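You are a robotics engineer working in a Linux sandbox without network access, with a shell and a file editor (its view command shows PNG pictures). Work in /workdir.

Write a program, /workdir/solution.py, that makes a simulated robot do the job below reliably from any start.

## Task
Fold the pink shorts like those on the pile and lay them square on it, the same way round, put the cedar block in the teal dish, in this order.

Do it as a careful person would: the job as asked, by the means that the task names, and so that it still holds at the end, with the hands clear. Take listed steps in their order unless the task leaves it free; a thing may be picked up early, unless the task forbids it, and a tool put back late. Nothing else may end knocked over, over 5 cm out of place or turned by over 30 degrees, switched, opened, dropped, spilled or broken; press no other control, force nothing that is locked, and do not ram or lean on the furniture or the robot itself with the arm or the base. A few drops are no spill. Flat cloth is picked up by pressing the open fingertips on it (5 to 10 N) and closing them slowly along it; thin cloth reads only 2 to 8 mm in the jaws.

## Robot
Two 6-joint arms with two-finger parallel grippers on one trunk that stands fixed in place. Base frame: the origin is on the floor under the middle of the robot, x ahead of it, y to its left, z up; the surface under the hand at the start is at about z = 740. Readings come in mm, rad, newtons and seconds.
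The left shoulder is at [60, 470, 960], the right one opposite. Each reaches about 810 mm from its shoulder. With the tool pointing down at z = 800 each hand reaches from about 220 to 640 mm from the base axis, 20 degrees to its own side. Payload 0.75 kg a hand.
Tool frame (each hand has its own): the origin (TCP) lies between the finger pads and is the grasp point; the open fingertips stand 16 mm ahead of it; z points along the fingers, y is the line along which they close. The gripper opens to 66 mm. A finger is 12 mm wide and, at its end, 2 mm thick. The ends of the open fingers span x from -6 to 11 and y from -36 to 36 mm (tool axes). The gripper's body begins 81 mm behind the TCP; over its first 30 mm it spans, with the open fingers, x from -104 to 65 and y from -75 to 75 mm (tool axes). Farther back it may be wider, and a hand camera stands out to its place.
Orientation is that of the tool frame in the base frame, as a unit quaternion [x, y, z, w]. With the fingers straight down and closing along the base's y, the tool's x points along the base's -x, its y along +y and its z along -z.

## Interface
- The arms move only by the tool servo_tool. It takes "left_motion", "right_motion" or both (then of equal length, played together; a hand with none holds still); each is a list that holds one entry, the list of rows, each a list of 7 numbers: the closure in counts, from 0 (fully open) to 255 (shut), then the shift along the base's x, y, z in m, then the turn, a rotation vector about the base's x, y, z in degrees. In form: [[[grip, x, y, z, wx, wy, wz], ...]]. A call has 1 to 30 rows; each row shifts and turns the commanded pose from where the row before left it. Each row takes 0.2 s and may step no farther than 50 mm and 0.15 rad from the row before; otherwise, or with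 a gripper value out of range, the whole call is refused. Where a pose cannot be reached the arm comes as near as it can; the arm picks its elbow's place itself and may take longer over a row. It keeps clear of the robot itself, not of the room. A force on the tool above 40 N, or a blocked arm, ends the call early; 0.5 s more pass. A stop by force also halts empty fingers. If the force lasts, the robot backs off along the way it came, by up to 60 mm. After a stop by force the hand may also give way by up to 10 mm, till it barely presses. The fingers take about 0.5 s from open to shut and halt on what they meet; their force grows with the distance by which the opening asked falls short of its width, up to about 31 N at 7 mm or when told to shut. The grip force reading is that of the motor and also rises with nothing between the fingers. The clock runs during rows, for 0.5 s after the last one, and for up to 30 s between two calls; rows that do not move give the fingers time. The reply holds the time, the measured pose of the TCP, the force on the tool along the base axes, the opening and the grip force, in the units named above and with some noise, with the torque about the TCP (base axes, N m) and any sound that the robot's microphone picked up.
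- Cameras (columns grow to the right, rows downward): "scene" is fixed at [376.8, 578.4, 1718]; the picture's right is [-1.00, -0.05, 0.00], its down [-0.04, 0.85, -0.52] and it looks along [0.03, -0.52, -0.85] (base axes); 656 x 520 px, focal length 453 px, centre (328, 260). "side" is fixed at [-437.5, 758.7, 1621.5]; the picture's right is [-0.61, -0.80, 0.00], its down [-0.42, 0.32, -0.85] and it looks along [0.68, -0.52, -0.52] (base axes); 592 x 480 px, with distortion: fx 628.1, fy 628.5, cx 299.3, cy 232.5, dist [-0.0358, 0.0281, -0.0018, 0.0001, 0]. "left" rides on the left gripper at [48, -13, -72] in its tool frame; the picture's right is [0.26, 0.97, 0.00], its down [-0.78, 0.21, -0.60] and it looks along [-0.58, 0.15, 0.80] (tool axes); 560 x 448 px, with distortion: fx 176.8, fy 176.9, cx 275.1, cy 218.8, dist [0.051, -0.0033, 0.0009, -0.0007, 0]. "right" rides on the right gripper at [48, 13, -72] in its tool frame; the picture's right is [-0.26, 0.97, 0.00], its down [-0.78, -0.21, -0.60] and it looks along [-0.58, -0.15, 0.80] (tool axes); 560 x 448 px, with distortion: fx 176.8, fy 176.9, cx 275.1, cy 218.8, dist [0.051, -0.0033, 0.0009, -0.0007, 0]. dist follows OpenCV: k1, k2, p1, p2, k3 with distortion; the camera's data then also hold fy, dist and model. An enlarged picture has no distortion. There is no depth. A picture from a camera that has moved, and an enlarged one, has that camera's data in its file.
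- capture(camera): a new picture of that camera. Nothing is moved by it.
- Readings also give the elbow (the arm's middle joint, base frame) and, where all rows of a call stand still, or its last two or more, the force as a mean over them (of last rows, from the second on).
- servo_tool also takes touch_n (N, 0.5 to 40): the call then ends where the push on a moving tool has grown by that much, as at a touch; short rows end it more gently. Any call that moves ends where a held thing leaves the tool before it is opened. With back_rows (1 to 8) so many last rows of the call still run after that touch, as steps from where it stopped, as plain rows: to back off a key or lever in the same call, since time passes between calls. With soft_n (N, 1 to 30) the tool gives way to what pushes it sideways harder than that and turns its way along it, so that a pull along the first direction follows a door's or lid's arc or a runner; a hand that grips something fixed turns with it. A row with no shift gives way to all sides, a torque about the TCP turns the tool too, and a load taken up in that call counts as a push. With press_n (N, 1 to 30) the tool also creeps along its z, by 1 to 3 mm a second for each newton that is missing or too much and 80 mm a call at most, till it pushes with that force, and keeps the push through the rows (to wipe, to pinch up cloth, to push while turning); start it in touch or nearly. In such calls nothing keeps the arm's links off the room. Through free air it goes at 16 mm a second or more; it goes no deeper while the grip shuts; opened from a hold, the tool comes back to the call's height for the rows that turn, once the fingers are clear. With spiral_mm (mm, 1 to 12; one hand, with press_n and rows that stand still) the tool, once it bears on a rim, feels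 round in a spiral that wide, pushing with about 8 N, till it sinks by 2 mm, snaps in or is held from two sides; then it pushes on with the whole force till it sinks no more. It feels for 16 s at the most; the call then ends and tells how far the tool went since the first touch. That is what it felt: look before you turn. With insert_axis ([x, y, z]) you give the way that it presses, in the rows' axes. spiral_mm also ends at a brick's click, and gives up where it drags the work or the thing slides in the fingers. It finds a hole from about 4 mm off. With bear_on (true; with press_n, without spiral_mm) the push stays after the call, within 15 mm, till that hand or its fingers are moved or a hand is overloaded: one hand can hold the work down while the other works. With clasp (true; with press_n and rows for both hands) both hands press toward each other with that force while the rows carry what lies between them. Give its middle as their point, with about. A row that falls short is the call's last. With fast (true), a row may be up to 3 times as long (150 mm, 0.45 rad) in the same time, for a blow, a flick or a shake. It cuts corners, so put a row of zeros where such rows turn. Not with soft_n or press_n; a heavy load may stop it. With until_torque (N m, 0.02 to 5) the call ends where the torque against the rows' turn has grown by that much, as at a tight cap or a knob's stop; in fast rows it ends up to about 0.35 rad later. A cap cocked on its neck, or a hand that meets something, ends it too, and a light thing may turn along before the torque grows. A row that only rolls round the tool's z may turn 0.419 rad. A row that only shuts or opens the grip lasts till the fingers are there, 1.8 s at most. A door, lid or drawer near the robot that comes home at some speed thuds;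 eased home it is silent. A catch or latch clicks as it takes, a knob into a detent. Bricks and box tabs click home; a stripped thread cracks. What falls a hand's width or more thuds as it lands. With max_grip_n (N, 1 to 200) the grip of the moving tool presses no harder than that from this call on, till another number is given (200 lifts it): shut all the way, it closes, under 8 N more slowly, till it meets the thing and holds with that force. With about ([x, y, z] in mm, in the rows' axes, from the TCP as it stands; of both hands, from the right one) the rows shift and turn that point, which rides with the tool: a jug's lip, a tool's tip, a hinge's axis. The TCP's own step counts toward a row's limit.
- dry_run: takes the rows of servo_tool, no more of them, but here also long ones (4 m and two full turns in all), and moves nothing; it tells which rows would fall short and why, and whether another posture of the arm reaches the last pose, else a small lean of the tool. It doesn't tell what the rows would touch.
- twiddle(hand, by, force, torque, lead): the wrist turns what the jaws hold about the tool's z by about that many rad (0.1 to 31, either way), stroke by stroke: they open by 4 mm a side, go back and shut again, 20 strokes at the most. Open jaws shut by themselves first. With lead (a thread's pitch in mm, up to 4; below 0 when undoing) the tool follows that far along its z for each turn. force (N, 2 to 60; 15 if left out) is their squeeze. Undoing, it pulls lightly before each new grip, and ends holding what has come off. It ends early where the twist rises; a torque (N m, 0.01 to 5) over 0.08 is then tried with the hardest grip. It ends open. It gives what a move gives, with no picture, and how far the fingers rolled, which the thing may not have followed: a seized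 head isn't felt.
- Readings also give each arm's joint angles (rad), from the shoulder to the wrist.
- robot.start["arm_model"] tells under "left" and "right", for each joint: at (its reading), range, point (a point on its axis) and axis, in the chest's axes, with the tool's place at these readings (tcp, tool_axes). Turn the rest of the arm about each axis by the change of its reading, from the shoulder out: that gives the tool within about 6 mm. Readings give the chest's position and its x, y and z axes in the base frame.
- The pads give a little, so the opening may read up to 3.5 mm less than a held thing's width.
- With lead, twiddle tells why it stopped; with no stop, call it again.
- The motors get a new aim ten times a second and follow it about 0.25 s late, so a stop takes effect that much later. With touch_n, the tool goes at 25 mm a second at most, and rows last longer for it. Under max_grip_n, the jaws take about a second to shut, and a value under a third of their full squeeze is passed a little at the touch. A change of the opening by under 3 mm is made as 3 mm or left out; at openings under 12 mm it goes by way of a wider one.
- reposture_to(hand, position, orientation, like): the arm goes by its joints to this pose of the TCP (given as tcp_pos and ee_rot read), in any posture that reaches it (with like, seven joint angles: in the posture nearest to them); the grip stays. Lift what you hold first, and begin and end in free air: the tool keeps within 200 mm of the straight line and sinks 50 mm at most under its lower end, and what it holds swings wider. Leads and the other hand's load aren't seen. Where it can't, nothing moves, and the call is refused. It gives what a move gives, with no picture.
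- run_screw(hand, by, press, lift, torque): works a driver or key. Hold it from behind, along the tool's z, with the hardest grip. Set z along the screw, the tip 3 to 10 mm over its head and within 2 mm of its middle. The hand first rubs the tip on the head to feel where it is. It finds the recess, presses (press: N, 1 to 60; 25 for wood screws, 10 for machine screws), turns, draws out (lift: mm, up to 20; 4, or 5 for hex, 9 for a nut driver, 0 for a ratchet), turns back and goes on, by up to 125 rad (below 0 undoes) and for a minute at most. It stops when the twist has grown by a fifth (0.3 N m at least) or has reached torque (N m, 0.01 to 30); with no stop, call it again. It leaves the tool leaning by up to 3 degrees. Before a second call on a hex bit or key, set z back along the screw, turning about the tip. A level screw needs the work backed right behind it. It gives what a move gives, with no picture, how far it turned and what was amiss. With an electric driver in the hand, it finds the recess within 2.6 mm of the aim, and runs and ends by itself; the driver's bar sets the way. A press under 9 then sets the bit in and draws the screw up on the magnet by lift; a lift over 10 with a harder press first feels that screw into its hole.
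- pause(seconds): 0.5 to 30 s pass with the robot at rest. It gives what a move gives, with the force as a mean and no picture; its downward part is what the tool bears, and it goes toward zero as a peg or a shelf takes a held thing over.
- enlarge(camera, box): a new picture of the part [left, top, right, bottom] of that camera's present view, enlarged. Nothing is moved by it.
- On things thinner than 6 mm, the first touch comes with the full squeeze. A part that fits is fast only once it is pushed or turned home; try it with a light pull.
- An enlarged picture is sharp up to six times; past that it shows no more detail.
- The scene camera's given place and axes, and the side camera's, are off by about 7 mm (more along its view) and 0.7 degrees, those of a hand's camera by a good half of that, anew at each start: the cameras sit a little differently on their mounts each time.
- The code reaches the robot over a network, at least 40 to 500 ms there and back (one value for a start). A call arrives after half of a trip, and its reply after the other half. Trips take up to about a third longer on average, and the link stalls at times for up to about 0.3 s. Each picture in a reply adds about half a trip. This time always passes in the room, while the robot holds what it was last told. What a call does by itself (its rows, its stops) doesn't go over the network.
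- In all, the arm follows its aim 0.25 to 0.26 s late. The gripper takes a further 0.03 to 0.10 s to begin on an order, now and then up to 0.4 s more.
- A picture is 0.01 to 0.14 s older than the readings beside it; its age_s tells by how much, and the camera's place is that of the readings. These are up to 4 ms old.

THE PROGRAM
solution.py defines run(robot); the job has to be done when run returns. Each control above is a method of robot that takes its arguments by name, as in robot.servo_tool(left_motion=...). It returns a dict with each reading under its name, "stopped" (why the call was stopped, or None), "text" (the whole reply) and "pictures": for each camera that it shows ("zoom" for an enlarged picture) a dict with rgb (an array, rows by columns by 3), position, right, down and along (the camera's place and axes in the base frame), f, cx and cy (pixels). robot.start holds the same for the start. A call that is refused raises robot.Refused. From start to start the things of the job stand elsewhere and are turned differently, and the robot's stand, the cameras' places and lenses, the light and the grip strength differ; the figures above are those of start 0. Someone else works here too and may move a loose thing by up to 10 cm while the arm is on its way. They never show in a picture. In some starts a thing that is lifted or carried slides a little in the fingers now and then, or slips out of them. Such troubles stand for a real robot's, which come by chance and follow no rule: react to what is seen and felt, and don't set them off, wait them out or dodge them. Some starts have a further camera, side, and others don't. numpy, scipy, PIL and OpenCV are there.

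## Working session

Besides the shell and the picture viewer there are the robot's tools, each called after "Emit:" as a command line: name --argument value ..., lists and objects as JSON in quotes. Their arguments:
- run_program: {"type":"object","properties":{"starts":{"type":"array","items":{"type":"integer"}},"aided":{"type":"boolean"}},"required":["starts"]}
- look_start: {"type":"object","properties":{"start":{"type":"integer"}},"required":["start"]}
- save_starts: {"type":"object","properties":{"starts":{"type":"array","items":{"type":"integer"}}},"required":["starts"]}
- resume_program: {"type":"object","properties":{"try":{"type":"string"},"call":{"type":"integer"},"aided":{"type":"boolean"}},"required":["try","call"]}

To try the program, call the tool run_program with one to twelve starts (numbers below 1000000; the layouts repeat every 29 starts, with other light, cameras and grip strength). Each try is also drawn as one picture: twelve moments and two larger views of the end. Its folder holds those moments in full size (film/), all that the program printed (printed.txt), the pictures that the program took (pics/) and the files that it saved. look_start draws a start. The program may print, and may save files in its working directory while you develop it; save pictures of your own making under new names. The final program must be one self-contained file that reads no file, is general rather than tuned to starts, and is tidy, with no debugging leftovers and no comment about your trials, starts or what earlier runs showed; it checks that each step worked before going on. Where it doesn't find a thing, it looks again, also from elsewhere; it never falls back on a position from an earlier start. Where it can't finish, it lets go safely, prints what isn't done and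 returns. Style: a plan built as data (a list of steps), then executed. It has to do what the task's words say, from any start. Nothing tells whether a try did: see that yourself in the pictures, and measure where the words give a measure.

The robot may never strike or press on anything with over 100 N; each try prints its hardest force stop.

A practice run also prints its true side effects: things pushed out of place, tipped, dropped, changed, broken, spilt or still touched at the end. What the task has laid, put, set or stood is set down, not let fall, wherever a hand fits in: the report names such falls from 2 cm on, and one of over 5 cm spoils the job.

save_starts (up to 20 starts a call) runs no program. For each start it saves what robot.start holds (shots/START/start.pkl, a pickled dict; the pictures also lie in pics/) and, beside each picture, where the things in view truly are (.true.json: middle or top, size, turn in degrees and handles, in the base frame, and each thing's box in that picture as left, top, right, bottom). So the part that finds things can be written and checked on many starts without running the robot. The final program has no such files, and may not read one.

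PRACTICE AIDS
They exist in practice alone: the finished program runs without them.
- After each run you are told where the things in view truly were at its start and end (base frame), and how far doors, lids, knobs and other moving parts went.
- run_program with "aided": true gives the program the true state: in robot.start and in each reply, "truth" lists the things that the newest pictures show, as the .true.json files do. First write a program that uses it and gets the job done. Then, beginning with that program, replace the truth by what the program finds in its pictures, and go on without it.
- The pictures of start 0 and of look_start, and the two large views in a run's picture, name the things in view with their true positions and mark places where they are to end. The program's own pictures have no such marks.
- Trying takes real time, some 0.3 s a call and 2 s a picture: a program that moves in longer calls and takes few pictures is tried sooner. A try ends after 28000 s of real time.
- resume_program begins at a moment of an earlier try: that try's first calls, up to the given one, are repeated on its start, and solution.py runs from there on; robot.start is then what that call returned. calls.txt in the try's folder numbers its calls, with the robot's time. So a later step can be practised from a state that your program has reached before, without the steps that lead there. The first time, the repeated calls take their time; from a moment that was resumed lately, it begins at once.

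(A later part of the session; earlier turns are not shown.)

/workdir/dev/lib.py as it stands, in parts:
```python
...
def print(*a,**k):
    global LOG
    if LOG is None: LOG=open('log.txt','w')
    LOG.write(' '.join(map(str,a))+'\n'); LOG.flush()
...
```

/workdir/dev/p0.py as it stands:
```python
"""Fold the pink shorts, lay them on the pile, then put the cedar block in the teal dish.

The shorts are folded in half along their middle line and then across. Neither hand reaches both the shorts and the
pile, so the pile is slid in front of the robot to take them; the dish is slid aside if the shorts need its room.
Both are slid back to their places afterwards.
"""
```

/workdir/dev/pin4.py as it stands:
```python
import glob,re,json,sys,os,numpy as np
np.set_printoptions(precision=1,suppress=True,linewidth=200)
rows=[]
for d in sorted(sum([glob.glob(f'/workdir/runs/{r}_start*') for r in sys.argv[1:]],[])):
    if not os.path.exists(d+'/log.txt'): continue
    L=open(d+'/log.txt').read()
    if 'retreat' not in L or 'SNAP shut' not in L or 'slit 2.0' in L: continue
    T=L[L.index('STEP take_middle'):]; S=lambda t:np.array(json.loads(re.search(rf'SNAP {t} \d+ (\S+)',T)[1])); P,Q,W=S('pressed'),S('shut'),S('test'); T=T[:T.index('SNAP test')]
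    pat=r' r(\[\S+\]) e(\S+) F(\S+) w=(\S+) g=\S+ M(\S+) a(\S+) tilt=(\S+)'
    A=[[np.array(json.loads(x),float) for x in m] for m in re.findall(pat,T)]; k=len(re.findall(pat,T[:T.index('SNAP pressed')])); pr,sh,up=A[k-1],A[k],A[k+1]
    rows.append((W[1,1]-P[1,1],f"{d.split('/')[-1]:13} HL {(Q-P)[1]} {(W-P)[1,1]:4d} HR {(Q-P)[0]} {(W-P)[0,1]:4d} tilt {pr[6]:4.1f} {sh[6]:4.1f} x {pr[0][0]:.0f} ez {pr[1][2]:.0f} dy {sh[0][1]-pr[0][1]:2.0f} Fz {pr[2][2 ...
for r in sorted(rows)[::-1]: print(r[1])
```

View /workdir/dev/v.png

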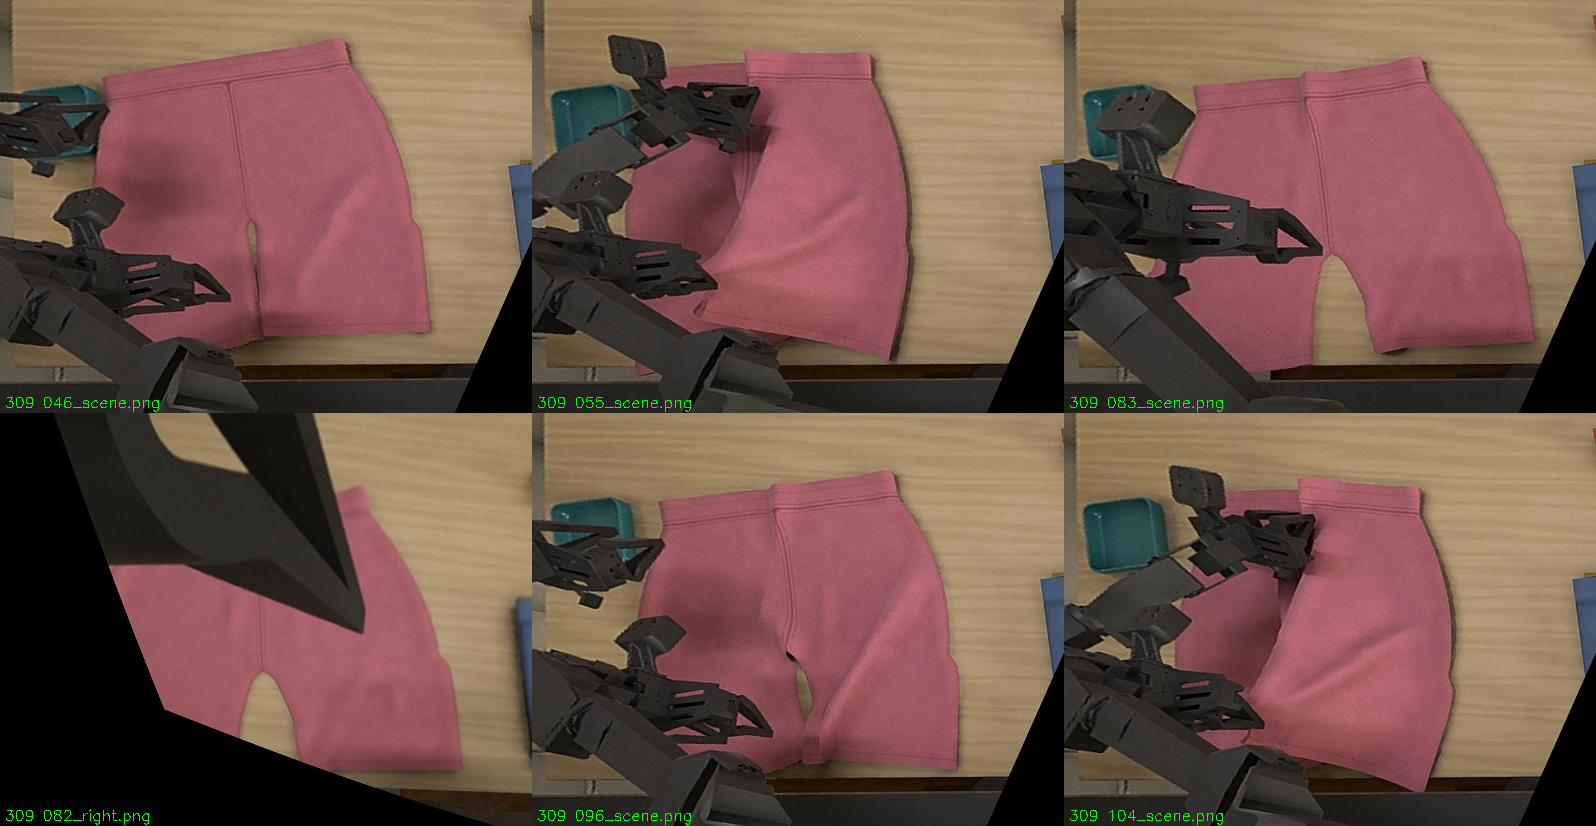

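```bash
cd /workdir; python3 dev/pin4.py 033 034 035 036 037 038 039 | cut -c1-150 | awk 'NR<=14 || NR%6==0'; for d in 039_start6 033_start49 040_start241 046_start290 046_start288; do echo $d; awk '/STEP take_middle/,/SNAP shut/' runs/$d/log.txt | grep -E "^[0-9]+ (press|pinch|see_middle|take_middle)" | sed -e 's/l\[.* r\[/r[/' | cut -c1-150; done
cat > solution.py <<'EOF'
def run(robot):
    s = robot.start
    print({k: s[k] for k in s if k.startswith("right")})
EOF
sed -n 36,52p runs/048_start309/calls.txt | tr '\n' ';'
```

```text
033_start62   HL [16 15  1]   15 HR [-2 33 12]  145 tilt  3.0  4.0 x 286 ez 15 dy  2 Fz 17 Mx -0.87 w 3.8 3.8
033_start39   HL [ 9 11  1]   11 HR [-11  32   2]  161 tilt  3.1  3.3 x 307 ez 15 dy  1 Fz 20 Mx -0.97 w 3.4 3.4
039_start6    HL [12  1  6]    1 HR [-10  36  11]  119 tilt  0.7  1.2 x 305 ez 13 dy  2 Fz 16 Mx -0.22 w 6.5 3.1
039_start203  HL [17  0 11]  -82 HR [ 1 32 10]   75 tilt  2.4  3.4 x 247 ez 18 dy  3 Fz 23 Mx -1.13 w 3.4 3.4
033_start34   HL [14  0  8]  -91 HR [-2 37 11]   92 tilt  3.4  4.8 x 241 ez 13 dy  4 Fz 18 Mx -0.92 w 4.1 4.1
038_start87   HL [13 -3 10]  -93 HR [-4 35 10]   89 tilt  2.3  3.6 x 241 ez 17 dy  5 Fz 21 Mx -1.12 w 6.6 4.2
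037_start145  HL [13 -4 13]  -93 HR [ 0 37  7]   97 tilt  2.5  3.6 x 242 ez 17 dy  4 Fz 23 Mx -1.27 w 4.0 4.0
036_start21   HL [11 -2  8]  -93 HR [ 3 22 13]   82 tilt  0.4  1.2 x 251 ez 14 dy  4 Fz 18 Mx  0.11 w 7.3 3.4
033_start29   HL [ 12 -10  12]  -93 HR [-2 36 10]   86 tilt  2.4  4.1 x 240 ez 17 dy  7 Fz 24 Mx -1.25 w 4.3 4.3
037_start108  HL [12 -9 13]  -94 HR [-2 32  9]   86 tilt  0.4  1.4 x 230 ez 14 dy  4 Fz 19 Mx -0.82 w 4.4 4.4
036_start3    HL [13 -3 10]  -94 HR [-12  42  14]  124 tilt  2.8  3.4 x 245 ez 12 dy  3 Fz 15 Mx -0.78 w 3.5 3.5
036_start80   HL [16  2  5]  -95 HR [-3 37 12]  117 tilt  1.3  2.2 x 242 ez 13 dy  3 Fz 18 Mx -0.83 w 4.3 4.3
037_start100  HL [12 -4 10]  -96 HR [-5 28 10]   94 tilt  0.7  1.9 x 246 ez 13 dy  4 Fz 19 Mx -0.67 w 4.1 3.7
035_start21   HL [15 -4 12]  -96 HR [-3 36  7]  110 tilt  1.8  2.9 x 257 ez 14 dy  5 Fz 20 Mx -0.77 w 3.9 3.9
033_start16   HL [16 -1 12] -101 HR [-6 38 10]  113 tilt  1.1  2.3 x 251 ez 13 dy  6 Fz 19 Mx -1.05 w 4.3 4.3
036_start93   HL [ 8 -5  7] -105 HR [ 1 20 14]   92 tilt -1.4 -0.9 x 294 ez 11 dy  3 Fz 14 Mx  0.15 w 3.4 3.4
036_start16   HL [12 -3 11] -107 HR [-4 35 10]   95 tilt  0.1  0.9 x 251 ez 13 dy  4 Fz 17 Mx -0.15 w 6.0 3.6
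033_start42   HL [13 -6 12] -112 HR [-1 29  9]  118 tilt  2.4  3.1 x 268 ez 13 dy  3 Fz 19 Mx -0.77 w 8.5 5.6
037_start74   HL [ 13 -10  13] -116 HR [-6 35 11]  118 tilt  0.2  1.0 x 262 ez 13 dy  3 Fz 18 Mx -0.41 w 3.8 3.8
037_start131  HL [  8 -12  13] -120 HR [-7 25 12]  102 tilt  0.1  0.9 x 298 ez 13 dy  4 Fz 17 Mx -0.02 w 9.0 3.2
033_start45   HL [ 11 -13  13] -127 HR [-3 31  9]  109 tilt  1.2  1.9 x 249 ez 13 dy  3 Fz 15 Mx -0.83 w 3.8 3.8
038_start165  HL [11 -9  1] -136 HR [ 2 30 12]  115 tilt  1.1  1.9 x 259 ez 12 dy  4 Fz 17 Mx -0.36 w 6.5 6.1
039_start6
22 take_middle:630 t=27.3 r[300,15,869] e[1,-6,-3] F[-9,-16,0] w=66.0 g=0.1 M[0.15,-0.22,-0.02] a[-1.4,-0.6,0.1] tilt=-0.4 
26 press:438 t=31.5 r[304,47,756] e[2,-6,2] F[1,2,2] w=66.0 g=0.0 M[-0.17,0.15,-0.02] a[-1.1,-0.4,-0.1] tilt=-0.1 
27 press:442 t=32.7 r[304,54,740] e[5,-4,10] F[-6,-15,14] w=65.6 g=0.1 M[-0.02,0.27,0.0] a[-0.6,-0.7,-0.1] tilt=0.3 
28 press:447 t=33.5 r[305,56,740] e[5,-2,13] F[-7,-14,16] w=66.0 g=0.0 M[-0.22,0.31,-0.04] a[-0.2,-0.8,-0.2] tilt=0.7 
31 pinch:461 t=39.4 r[306,58,741] e[6,0,13] F[-4,-11,14] w=6.5 g=7.9 M[0.24,-0.1,0.02] a[0.4,-1.2,-0.3] tilt=1.2 
033_start49
23 take_middle:612 t=24.7 r[262,16,869] e[1,-4,-3] F[-8,-15,-1] w=66.0 g=0.1 M[0.18,-0.2,0.03] a[-1.1,-0.8,0.1] tilt=1.3 
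27 press:425 t=29.2 r[258,38,756] e[2,-3,1] F[0,1,4] w=66.0 g=0.0 M[-0.22,0.11,0.03] a[-0.5,-0.6,-0.2] tilt=1.9 
28 press:429 t=30.4 r[256,40,737] e[1,-5,6] F[-6,-14,10] w=66.0 g=0.0 M[-0.61,0.09,0.05] a[-0.8,-0.5,-0.4] tilt=1.6 
29 press:434 t=31.1 r[257,42,737] e[2,-2,13] F[-5,-13,18] w=66.0 g=0.3 M[-0.97,0.12,0.01] a[-0.4,-0.6,-0.9] tilt=2.0 
32 pinch:448 t=33.9 r[259,45,736] e[4,1,12] F[2,4,13] w=3.1 g=26.8 M[-0.3,0.23,-0.01] a[0.7,-0.9,-0.6] tilt=3.1 
040_start241
27 take_middle:703 t=31.7 r[255,6,870] e[-1,-3,-2] F[-9,-17,-1] w=66.0 g=0.0 M[0.25,-0.29,-0.05] a[-0.1,-0.3,-0.3] tilt=0.8 
32 press:482 t=37.9 r[257,28,758] e[-1,-3,3] F[2,4,5] w=66.0 g=0.1 M[-0.27,0.1,0.07] a[0.2,-0.3,-0.4] tilt=1.2 
33 press:486 t=39.1 r[257,30,742] e[-2,-4,10] F[-5,-14,16] w=66.0 g=0.0 M[-0.94,0.15,0.1] a[-0.0,-0.2,-0.9] tilt=0.9 
34 press:491 t=39.9 r[258,31,742] e[-1,-3,13] F[-3,-10,18] w=66.0 g=0.2 M[-1.13,0.17,0.05] a[0.3,-0.3,-1.2] tilt=1.2 
37 pinch:505 t=43.0 r[261,34,741] e[2,0,13] F[1,0,14] w=8.1 g=23.3 M[-0.47,0.36,0.01] a[1.4,-0.4,-0.9] tilt=2.3 
046_start290
26 see_middle:704 t=33.4 r[248,35,870] e[0,-3,-2] F[-9,-17,-1] w=65.9 g=0.0 M[0.14,-0.22,0.02] a[-1.0,-0.9,0.1] tilt=0.5 
31 press:482 t=39.4 r[246,59,757] e[1,-3,2] F[0,-1,4] w=65.9 g=0.0 M[-0.14,0.19,0.06] a[-0.8,-0.5,-0.4] tilt=0.7 
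32 press:486 t=40.8 r[247,63,746] e[2,-1,15] F[-6,-15,19] w=65.9 g=0.0 M[-1.05,0.04,0.14] a[-0.4,-0.7,-0.8] tilt=1.1 
33 press:491 t=41.8 l[621,75,747] e[1,-3,13] F[-15,12,15] w=65.9 g=0.1 M[0.12,0.13,0.12] a[-0.3,-1.0,-0.7] tilt=-0.2 
36 pinch:505 t=45.5 r[250,68,746] e[5,4,15] F[-1,-6,15] w=3.9 g=32.2 M[0.13,-0.04,-0.06] a[0.9,-1.2,-0.6] tilt=2.4 
046_start288
23 see_middle:704 t=29.0 r[248,2,871] e[1,-5,-1] F[-10,-18,-1] w=66.0 g=0.0 M[0.13,-0.21,-0.05] a[-1.5,-0.9,0.3] tilt=-1.5 
27 press:482 t=33.2 r[244,26,759] e[2,-4,3] F[0,2,4] w=66.0 g=0.1 M[-0.24,0.03,0.07] a[-1.2,-0.6,0.3] tilt=-1.3 
28 press:486 t=34.5 r[244,31,743] e[3,-2,12] F[-6,-15,14] w=65.6 g=0.0 M[0.14,0.07,0.11] a[-0.2,-0.4,0.7] tilt=-0.3 
31 pinch:505 t=37.7 r[243,34,743] e[2,1,11] F[-5,-10,14] w=3.4 g=32.7 M[0.25,-0.15,-0.06] a[-0.0,-0.9,0.3] tilt=-0.1 
36 48.9 s servo_tool;37 50.1 s servo_tool;38 52.3 s servo_tool;39 52.5 s capture;40 53.1 s capture;41 53.7 s capture;42 54.3 s capture;43 58.6 s servo_tool;44 60.0 s servo_tool;45 63.0 s servo_tool;46 65.2 s servo_tool;47 65.5 s capture;48 66.0 s capture;49 66.7 s capture;50 68.5 s servo_tool;51 69.9 s servo_tool;52 73.5 s servo_tool;
```

```bash
cd /workdir; cp dev/final_047.py solution.py; wc -l solution.py; ls dev | head -100; cat dev/fin.sh; cat dev/mk.sh
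```

```text
1222 solution.py
__pycache__
bd.py
bp.py
bp2.py
built
cal.py
cal28.pkl
cal3.pkl
cal40.pkl
cal7.pkl
calrun.py
cw.py
dt.py
e1.py
edge.py
exp008.py
exp012.py
exp013.py
fin.sh
final.py
final_041.py
final_047.py
fitj.py
fitv.py
foldgeo.py
geo.py
halve.pkl
halve2.py
halvefit.py
harness.py
harness_039.py
hfit.py
hs.py
hv.py
iron.py
jf.pkl
jf.py
jf2.py
kin.pkl
kin1.py
kin2.py
kin3.py
kin4.py
kin5.py
lab.py
le.py
leg.pkl
leg2.py
legtest.py
lg.sh
lib.py
lj.py
lj2.py
lm.py
m0.png
m1.png
m2.png
m3.png
mk.sh
mkx.sh
mock.py
mock_039.py
mont.py
mv.py
p0.py
p1.py
p1_026.py
p1_040.py
p1_043.py
p1_047.py
p2.py
p2_021.py
p2_023.py
p2_025.py
p2_026.py
p2_032.py
p2_033.py
p2_037.py
p2_038.py
p2_039.py
p2_040.py
p2_043.py
p2_047.py
p3.py
p3_019.py
p3_021.py
p3_023.py
p3_025.py
p3_026.py
p3_032.py
p3_033.py
p3_037.py
p3_038.py
p3_039.py
p3_040.py
p3_043.py
p3_047.py
pd.py
pin.py
pin2.py
#!/bin/bash
# builds the self-contained solution.py
cd /workdir; python3 - <<'P'
import re
s=open('dev/p0.py').read()+''.join(open(f'dev/p{i}.py').read() for i in (1,2,3))
s=s.replace('def note(*args):\n    pass\n\n\n','').replace('def note(*args):\n    pass\n\n','\n')
s=''.join(l for l in s.splitlines(True) if not re.match(r'\s*note\(',l))
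s=re.sub(r'\n{4,}','\n\n\n',s)
assert 'note(' not in s
open('solution.py','w').write(s); open('dev/final.py','w').write(s)
P
python3 -m pyflakes solution.py 2>/dev/null; python3 -c "import solution"; wc solution.py; rm -rf __pycache__
#!/bin/bash
# builds a practice solution.py from the parts; $1 = python text that may set SPOIL / NOSIDE per START
cd /workdir; n=$(date +%s); cat dev/p1.py dev/p2.py dev/p3.py > dev/sol.py; mkdir -p dev/built; cp dev/sol.py dev/built/sol$n.py
cat > solution.py <<G
import sys; sys.path[:0]=['/workdir/dev','/workdir/dev/built']
import harness, sol$n as m
def run(robot):
    START=harness.START; SPOIL=0; NOSIDE=False
    ${1:-pass}
    harness.log('T',SPOIL,NOSIDE)
    w=harness.install(m,robot)
    if NOSIDE: w.start=dict(w.start,pictures={k:v for k,v in w.start['pictures'].items() if k!='side'})
    if SPOIL:
        f=m.Job.middle_spots; n=[0]
        def g(near,far):
            n[0]+=1
            return f(near+[0,SPOIL*(n[0]==2),0],far)
        m.Job.middle_spots=staticmethod(g)
    m.run(w)
G
python3 -c "import sys; sys.path.insert(0,'dev'); import sol"
```

```bash
cd /workdir; sed -n 1,420p solution.py
```

```text
"""Fold the pink shorts, lay them on the pile, then put the cedar block in the teal dish.

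The shorts are folded in half along their middle line and then across. Neither hand reaches both the shorts and the
pile, so the pile is slid in front of the robot to take them; the dish is slid aside if the shorts need its room.
Both are slid back to their places afterwards.
"""
import re
from dataclasses import dataclass
from itertools import compress

import cv2
import numpy as np
from scipy.ndimage import map_coordinates
from scipy.optimize import least_squares
from scipy.spatial.transform import Rotation as Rot

TABLE = 740.0
UP = np.array([0.0, 0.0, 1.0])


def turn(degrees, axis=UP):
    return Rot.from_rotvec(np.radians(degrees) * np.asarray(axis))


def heading(vector):
    return float(np.degrees(np.arctan2(vector[1], vector[0])))


def at_height(point, z):
    return np.array([point[0], point[1], z], float)


@dataclass
class Frame:
    """A place on the table with its own axes: u leads away from the robot, v to the left."""
    x: float
    y: float
    yaw: float

    @property
    def u(self):
        return turn(self.yaw).apply([1.0, 0.0, 0.0])

    @property
    def v(self):
        return turn(self.yaw).apply([0.0, 1.0, 0.0])

    def at(self, u, v, z=TABLE):
        return np.array([self.x, self.y, z]) + np.multiply.outer(u, self.u) + np.multiply.outer(v, self.v)

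    def local(self, point):
        return (np.asarray(point)[..., :2] - [self.x, self.y]) @ np.array([self.u[:2], self.v[:2]]).T


# ---------------------------------------------------------------- pictures

# Hues are (log red/green, log blue/green), taken against that of the bare table.
WOOD_HUE = np.array([0.13, -0.27])
HUES = {"table": (0.0, 0.0), "pink": (0.35, 0.35), "blue": (-0.32, 0.47), "teal": (-0.62, 0.26),
        "cedar": (0.37, 0.0), "yellow": (0.12, -0.6), "robot": (-0.12, 0.25)}
LABEL = {name: index for index, name in enumerate(HUES)}


class Picture:
    """A picture with every pixel sorted by hue, and the camera that took it.

    A camera's error is a turn about the pivot (a rotation vector in degrees) and a shift in mm, in the base's axes.
    """

    def __init__(self, camera, data, error, pivot=None):
        self.camera = camera
        self.place = np.array(data["position"], float)
        self.pivot = self.place if pivot is None else pivot
        self.axes = np.array([data["right"], data["down"], data["along"]], float).T
        self.focus = np.array([data["f"], data.get("fy", data["f"])])
        self.centre = np.array([data["cx"], data["cy"]])
        self.lens = data.get("dist", [0.0] * 5)
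        self.error = np.array(error, float)
        self.tones = np.log(cv2.GaussianBlur(data["rgb"].astype(np.float32), (0, 0), 0.8) + 8)
        self.labels = self.sort_pixels()

    def pixels(self, points, error=None):
        error = self.error if error is None else error
        undone = (points - self.pivot - error[3:]) @ Rot.from_rotvec(error[:3], degrees=True).as_matrix()
        local = (undone + self.pivot - self.place) @ self.axes
        x, y = np.moveaxis(local[..., :2] / np.maximum(local[..., 2:], 1.0), -1, 0)
        k1, k2, p1, p2, k3 = self.lens
        r2 = np.minimum(x * x + y * y, 5.0)
        gain = 1 + r2 * (k1 + r2 * (k2 + r2 * k3))
        bent = [x * gain + 2 * p1 * x * y + p2 * (r2 + 2 * x * x), y * gain + p1 * (r2 + 2 * y * y) + 2 * p2 * x * y]
        return np.stack(bent, -1) * self.focus + self.centre

    @staticmethod
    def sample(image, pixels, outside):
        return map_coordinates(image, [pixels[..., 1], pixels[..., 0]], order=0, cval=outside)

    def labels_at(self, pixels):
        return self.sample(self.labels, pixels, LABEL["robot"])

    def sort_pixels(self):
        red, green, blue = np.moveaxis(self.tones, -1, 0)
        hue = np.stack([red - green, blue - green], -1)
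        x, y = np.mgrid[200:800:8, -560:560:8]
        top = self.pixels(np.stack([x, y, np.full_like(x, TABLE)], -1).reshape(-1, 3))
        seen = np.stack([self.sample(plane, top, np.nan) for plane in (hue[..., 0], hue[..., 1], green)], -1)
        wood = np.append(WOOD_HUE, np.log(170.0))
        for _ in range(3):
            like = (np.linalg.norm(seen[:, :2] - wood[:2], axis=1) < 0.15) & (seen[:, 2] > wood[2] - 0.6)
            if like.sum() > 50:
                wood = np.median(seen[like], axis=0)
        apart = np.linalg.norm(hue[..., None, :] - wood[:2] - np.array(list(HUES.values())), axis=-1)
        labels = apart.argmin(-1).astype(np.uint8)
        dim = np.isin(labels, (LABEL["table"], LABEL["yellow"])) & (green < wood[2] - 0.62)
        labels[dim | (np.max([red, green, blue], axis=0) < wood[2] - 1.35)] = LABEL["robot"]
        return labels


# ---------------------------------------------------------------- finding things

@dataclass
class Shape:
    """An outline in a thing's own frame: its corners (u, v, height) run clockwise, its sides reach down to foot.

    Each bend is a function that gives the shift of the points for one unit of a further parameter, which lies about
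    give away from its usual value.
    """
    colour: str
    corners: np.ndarray
    foot: float
    yaws: range
    bends: tuple = ()
    usual: tuple = ()
    give: float = 20.0

    def __post_init__(self):
        self.corners = np.array(self.corners, float)
        self.top = TABLE + self.corners[:, 2].max()
        points, normals = [], []
        for a, b in zip(self.corners, np.roll(self.corners, -1, axis=0)):
            count = max(1, int(np.linalg.norm(b - a) / 5))
            points += [a + (b - a) * (i + 0.5) / count for i in range(count)]
            normals += [np.cross(UP, b - a) / np.hypot(*(b - a)[:2])] * count
        self.points, self.normals = np.array(points), np.array(normals)

    def place(self, pose, points):
        """Own points (u, v, height) in the base frame; pose is x, y, yaw and the amounts of the bends."""
        points = np.array(points, float)
        u, v = own = points.T[:2]
        for amount, bend in zip(pose[3:], self.bends):
            du, dv = bend(*own)
            u, v = u + amount * du, v + amount * dv
        return Frame(*pose[:3]).at(u, v) + np.multiply.outer(points.T[2], UP)

    def edges(self, pose, eye):
        """The points and normals of the silhouette as seen from eye."""
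        points, normals = self.place(pose, self.points), turn(pose[2]).apply(self.normals)
        facing = np.clip(((eye - points) * normals).sum(1) / 20, 0, 1)
        points[:, 2] += facing * (TABLE + self.foot - points[:, 2])
        return points, normals


def hiding(labels, colour):
    """Where a thing of this colour may be hidden: behind the robot, and the dish behind the block too."""
    return (labels == LABEL["robot"]) | ((labels == LABEL["cedar"]) & (colour == "teal"))


def evidence(pictures, points, colour):
    """For each point: 1 where all cameras that see it show this colour, -1 where none does, 0 where it is hidden."""
    labels = np.array([picture.labels_at(picture.pixels(points)) for picture in pictures])
    views = (~hiding(labels, colour)).sum(0)
    return ((2 * (labels == LABEL[colour]).sum(0) - views) / np.maximum(views, 1)).astype(np.float32)


def pink_extent(pictures, frame, us, vs, z):
    """The last of the vs up to which the strip over us is pink."""
    points = frame.at(*np.meshgrid(us, vs), z)
    return vs[np.cumsum(evidence(pictures, points, "pink").mean(1)).argmax()]


def find_slit(picture, frame):
    """How far to the left of the frame's origin a thin line runs through the cloth along u, or None."""
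    us, vs = np.arange(-40.0, 41.0, 2.0), np.arange(-54.0, 55.0)
    best = (0.02, None)
    for slant in np.arange(-0.12, 0.13, 0.03):
        u, v = np.meshgrid(us, vs)
        pixels = picture.pixels(frame.at(u, v + slant * u, TABLE + 4)).astype(np.float32)
        tones = cv2.remap(picture.tones, pixels[..., 0], pixels[..., 1], cv2.INTER_LINEAR)
        left, middle, right = tones[16:], tones[8:-8], tones[:-16]
        apart = np.linalg.norm(middle - (left + right) / 2, axis=-1) - np.linalg.norm(left - right, axis=-1) / 2
        score = np.median(apart, axis=1)
        if score.max() > best[0]:
            best = (score.max(), vs[8 + score.argmax()])
    return best[1]


def rough_pose(shape, pictures, near=None):
    """The best match of the filled outline with the table seen from above, and its share of a full match."""
    size = np.linalg.norm(shape.corners[:, :2], axis=1).max()
    cell = 5.0 if size > 100 else 2.5
    x, y = np.mgrid[50:900:cell, -850:700:cell]
    seen = evidence(pictures, np.stack([x, y, np.full_like(x, shape.top)], -1), shape.colour)
    allowed = np.hypot(x - near[0], y - near[1]) < near[2] if near else x > 0
    half = int(size / cell) + 6
    bent = list(shape.usual) or [0.0] * len(shape.bends)
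    best = (-2.0, None)
    for yaw in shape.yaws:
        corners = shape.place([0, 0, yaw, *bent], shape.corners)[:, 1::-1] / cell + half
        inside = cv2.fillPoly(np.zeros((2 * half + 1,) * 2, np.float32), [corners.round().astype(np.int32)], 1)
        kernel = 2 * inside - cv2.dilate(inside, np.ones((9, 9)))
        match = cv2.filter2D(seen, -1, kernel / np.abs(kernel).sum(), borderType=cv2.BORDER_CONSTANT)
        index = np.unravel_index(np.where(allowed, match, -1).argmax(), match.shape)
        if match[index] > best[0]:
            best = (match[index], [x[index], y[index], yaw, *bent])
    return np.array(best[1]), best[0]


def edge_hits(picture, shape, pose, window):
    """For each point of the outline, the nearest pixel on its normal, within window mm, where the colour ends."""
    points, normals = shape.edges(pose, picture.place)
    origin = picture.pixels(points)
    along = picture.pixels(points + np.cross(normals, UP)) - origin
    out = along[:, ::-1] * [1, -1]
    out /= np.linalg.norm(out, axis=1, keepdims=True) + 1e-9
    outward = ((picture.pixels(points + normals) - origin) * out).sum(1)
    out *= np.sign(outward)[:, None]
    steps = np.arange(-70, 70, 0.5)
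    labels = picture.labels_at(origin[:, None] + steps[:, None] * out[:, None])
    own, hidden = labels == LABEL[shape.colour], hiding(labels, shape.colour)
    ends = own[:, :-12] & own[:, 4:-8] & ~own[:, 5:-7] & ~own[:, 12:] & ~hidden[:, 12:]
    offsets = steps[4:-8] + 0.25
    away = np.where(ends, np.abs(offsets), np.inf)
    found = away.min(1) < np.maximum(window * np.abs(outward), 2.0)
    return found, (origin + offsets[away.argmin(1)][:, None] * out)[found], out[found], np.abs(outward)[found]


def fit_outline(shape, pose, pictures, doubts, windows):
    """Fit the pose and each camera's error to the edges. Returns the pose and the share of the outline that was met."""
    size, expected = len(pose), [picture.error.copy() for picture in pictures]
    spread = np.concatenate([np.repeat(doubt, 3) for doubt in doubts])
    state = np.concatenate([pose, np.zeros(len(spread))])
    loose = np.array([200.0, 200.0, 45.0] + [shape.give] * len(shape.bends))
    for window in windows:
        hits = [edge_hits(picture, shape, state[:size], window) for picture in pictures]

        def misses(guess):
            parts = [(guess[:size] - pose) / loose, guess[size:] / spread]
            for i, (picture, (found, pixels, out, scale)) in enumerate(zip(pictures, hits)):
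                points = shape.edges(guess[:size], picture.place)[0][found]
                error = expected[i] + guess[size + 6 * i:size + 6 * i + 6]
                miss = ((picture.pixels(points, error) - pixels) * out).sum(1) / np.hypot(1.0, scale * window / 5)
                parts.append(0.4 * np.sign(miss) * np.sqrt(np.log1p(miss * miss)))
            return np.concatenate(parts)

        state = least_squares(misses, state, x_scale=np.concatenate([np.ones(size), spread]), max_nfev=12).x
        for i, picture in enumerate(pictures):
            picture.error = expected[i] + state[size + 6 * i:size + 6 * i + 6]
    return state[:size], np.any([hit[0] for hit in hits], axis=0).mean()


def raised(corners, height):
    return np.column_stack([corners, np.broadcast_to(height, len(corners))])


def rectangle(length, width, height):
    return raised(np.array([(-1, -1), (-1, 1), (1, 1), (1, -1)]) * [length / 2, width / 2], height)


# The shorts' frame has its origin in the middle of the waistband; the legs lie toward -u.
LENGTH = 480.0
LEFT_HALF = np.array([(0, 36), (0, 317), (172, 301), (192, 286), (220, 285), (262, 277), (325, 258), (398, 224),
                      (441, 199), (480, 197)], float) - [LENGTH, 0]
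RIGHT_HALF = LEFT_HALF[::-1] * [1, -1]
CROTCH = np.array([(160, -20), (176, -16), (187, -9), (192, 0), (187, 9), (176, 16), (160, 20)], float) - [LENGTH, 0]
FLAT = raised(np.vstack([LEFT_HALF, RIGHT_HALF, CROTCH]), 5)

SHORTS = Shape("pink", FLAT, 3, range(-30, 31, 3))
JOINED = Shape("pink", raised(np.vstack([LEFT_HALF, RIGHT_HALF]), 5), 3, range(-30, 31, 3),
               usual=(42, 9, 0, -7), give=3.5, bends=(
    lambda u, v: (-np.abs(v) / LENGTH, np.sign(v) * u / LENGTH),       # the halves swing in about the waistband
    lambda u, v: (0 * u, np.sign(v) * np.minimum(u / 192 + 1.5, 0)),   # the legs shear inward
    lambda u, v: (0 * u, (u / LENGTH) ** 2),                           # the whole is bowed sideways
    lambda u, v: (v / 317, 0 * u)))                                    # one half lies ahead of the other
HALVED = Shape("pink", raised(np.vstack([RIGHT_HALF[:-1], [(-LENGTH, -30), (0, 0)]]), 16), 3, range(-30, 31, 3),
               usual=(-7, -11, -26, -2), bends=(
    lambda u, v: (0 * u, (v > -35) * (1 + u / LENGTH)),                # the fold's edge at the waistband
    lambda u, v: (0 * u, (v > -35) * -u / LENGTH),                     # and at the hem
    lambda u, v: ((u / LENGTH + 0.5) * (1 + v / 250), 0 * u),          # the length along the fold
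    lambda u, v: ((u / LENGTH + 0.5) * -v / 250, 0 * u)))              # and along the side seam
PILE_SIZE, PILE_TOP = np.array([278.0, 317.0]), TABLE + 32
PILE = Shape("blue", [(-135, -120, 28), (-135, 152, 32), (134, 152, 32), (134, -36, 32), (95, -39, 30), (63, -58, 26),
                      (63, -135, 20), (50, -138, 20), (50, -151, 18), (-67, -137, 20)], 17, range(-30, 31, 3))
BLOCK = Shape("cedar", rectangle(55, 36, 22), 0, range(-90, 90, 6))
DISH = Shape("teal", rectangle(108, 108, 22), 12, range(-45, 45, 6))


# ---------------------------------------------------------------- arms

LEFT, RIGHT = HANDS = ("left", "right")
SHOULDER = {LEFT: np.array([60.0, 470.0, 960.0]), RIGHT: np.array([60.0, -470.0, 960.0])}
UPPER_ARM, FOREARM, WRIST_TO_TIP, TCP_TO_TIP, OPEN = 305.8, 300.0, 215.7, 16.0, 66.0


def attitude(yaw=0.0, lean=0.0):
    """Fingers down and closing across the heading yaw, their tips leaning toward it."""
    return turn(yaw) * turn(-lean, [0.0, 1.0, 0.0]) * Rot.from_quat([0, 1, 0, 0])


def posture(hand, tip, along):
    """The elbow and the wrist, from the shoulder, and the directions of the forearm and of the elbow's hinge."""
    wrist = tip - WRIST_TO_TIP * along - SHOULDER[hand]
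    span, swing = np.linalg.norm(wrist, axis=-1), np.arctan2(wrist[..., 1], wrist[..., 0])
    spread = np.clip((UPPER_ARM ** 2 + span ** 2 - FOREARM ** 2) / (2 * UPPER_ARM * span), -1, 1)
    drop = np.arccos(wrist[..., 2] / span) - np.arccos(spread)
    elbow = UPPER_ARM * np.stack([np.sin(drop) * np.cos(swing), np.sin(drop) * np.sin(swing), np.cos(drop)], -1)
    forearm = (wrist - elbow) / np.linalg.norm(wrist - elbow, axis=-1, keepdims=True)
    return elbow, wrist, forearm, np.stack([-np.sin(swing), np.cos(swing), 0 * swing], -1)


def joint_effects(hand, tip, tool):
    """The turn (degrees) and the shift (mm) of the fingertips for one degree of each joint, as columns."""
    along = tool.apply(UP)
    elbow, wrist, forearm, side = posture(hand, tip, along)
    hinge = np.cross(forearm, along)
    axes = np.array([UP, side, side, forearm, hinge / (np.linalg.norm(hinge) + 1e-6), along])
    levers = tip - SHOULDER[hand] - np.array([0 * UP, 0 * UP, elbow, wrist, wrist, wrist])
    return np.hstack([axes, np.radians(np.cross(axes, levers))]).T


def room(hand, tip, tools):
    """How far, in mm or their like, the arm stays from its limits for each tool attitude (as matrices).

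    A nearly straight wrist counts as a limit, as it may flip over.
    """
    def dot(a, b):
        return (a * b).sum(-1)

    along = tools[..., 2]
    elbow, wrist, forearm, side = posture(hand, tip, along)
    drop = np.arccos(np.clip(elbow[..., 2] / UPPER_ARM, -1, 1))
    bend = np.arccos(np.clip(dot(forearm, along), -1, 1))
    twist = np.arctan2(dot(along, side), dot(along, np.cross(side, forearm)))
    hinge = np.cross(forearm, along)
    roll = np.arctan2(dot(np.cross(hinge, tools[..., 1]), along), dot(hinge, tools[..., 1]))
    return np.min([585 - np.linalg.norm(wrist, axis=-1), (1.4 - drop) * 300, (2.1 - bend) * 200, (bend - 0.27) * 200,
                   (1.9 - np.abs(twist)) * 100, (2.9 - np.abs(roll)) * 100], axis=0)


def within_reach(hand, tip, tool, cheap, dear, ratio=3.0, limits=(60, 45)):
    """The attitude tool, turned as little as it takes to reach tip: rather about the axis cheap than about dear."""
    a, b = np.mgrid[-limits[0]:limits[0] + 1:2.0, -limits[1]:limits[1] + 1:1.5].reshape(2, -1)
    tools = Rot.from_rotvec(np.outer(b, dear), degrees=True) * Rot.from_rotvec(np.outer(a, cheap), degrees=True) * tool
    lack = np.maximum(0, 8 - room(hand, tip, tools.as_matrix()))
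    return tools[np.argmin(np.hypot(a, ratio * b) + 10 * lack)]


def reachable(hand, tip, tool):
    return tip, within_reach(hand, tip, tool, np.array([1.0, 0, 0]), np.array([0, 1.0, 0]), ratio=1.0)


class Arms:
    """Moves the fingertips. A waypoint maps hands to (tip, attitude) or (tip, attitude, opening).

    A hand lies off its read pose by an error (a turn and a shift): what the offsets of its joints bring about in that
    posture, and a rest that its camera has shown at the last sighting.
    """

    def __init__(self, robot):
        self.robot, self.reading = robot, robot.start
        self.offsets = {hand: np.zeros(6) for hand in HANDS}
        self.rest = {hand: np.zeros(6) for hand in HANDS}
        self.opening = {hand: OPEN for hand in HANDS}
        self.sent = {hand: self.read(hand) for hand in HANDS}

    def read(self, hand):
        tool = Rot.from_quat(self.reading[hand + "_ee_rot"])
        return self.reading[hand + "_tcp_pos"] + tool.apply(TCP_TO_TIP * UP), tool

    def calibrate(self, hand, error):
        """Find the joints' offsets: the wrist's are large, and the others make up for them in front of the robot."""
        ahead = joint_effects(hand, np.array([400, 200 * np.sign(SHOULDER[hand][1]), TABLE]), attitude())[3:]
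        basis = np.vstack([-np.linalg.solve(ahead[:, :3], ahead[:, 3:]), np.eye(3)])
        weights = 1 / np.repeat([0.6, 5.0], 3)
        effects = weights[:, None] * joint_effects(hand, *self.read(hand)) @ basis
        self.offsets[hand] = basis @ np.linalg.solve(effects.T @ effects + np.eye(3) / 2.3 ** 2, effects.T @ (weights * error))

    def joint_error(self, hand, pose=None):
        return joint_effects(hand, *(pose or self.read(hand))) @ self.offsets[hand]

    def true(self, hand, pose):
        error = self.joint_error(hand, pose) + self.rest[hand]
        return pose[0] + error[3:], Rot.from_rotvec(error[:3], degrees=True) * pose[1]

    def as_read(self, hand, tip, tool):
        pose = (tip, tool)
        for _ in range(4):
            true_tip, true_tool = self.true(hand, pose)
            pose = (pose[0] + tip - true_tip, pose[1] * true_tool.inv() * tool)
        return pose

    def tip(self, hand):
        return self.true(hand, self.read(hand))[0]

    def aim(self, hand):
        return self.true(hand, self.sent[hand])

    def width(self, hand):
        return self.reading[hand + "_grip_width"]

    def shifted(self, hands, shift):
        return {hand: (self.aim(hand)[0] + shift, self.aim(hand)[1]) for hand in hands}

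    def lifted(self, hands, shift):
        return {hand: reachable(hand, *point) for hand, point in self.shifted(hands, shift).items()}

    def holding(self, hands, least=1.0):
        return all(self.width(hand) > least for hand in hands)

    def states(self, way, step):
        """The commanded tip, attitude and opening of each hand, row by row."""
        now = {hand: (*self.sent[hand], self.opening[hand]) for hand in HANDS if any(hand in point for point in way)}
```

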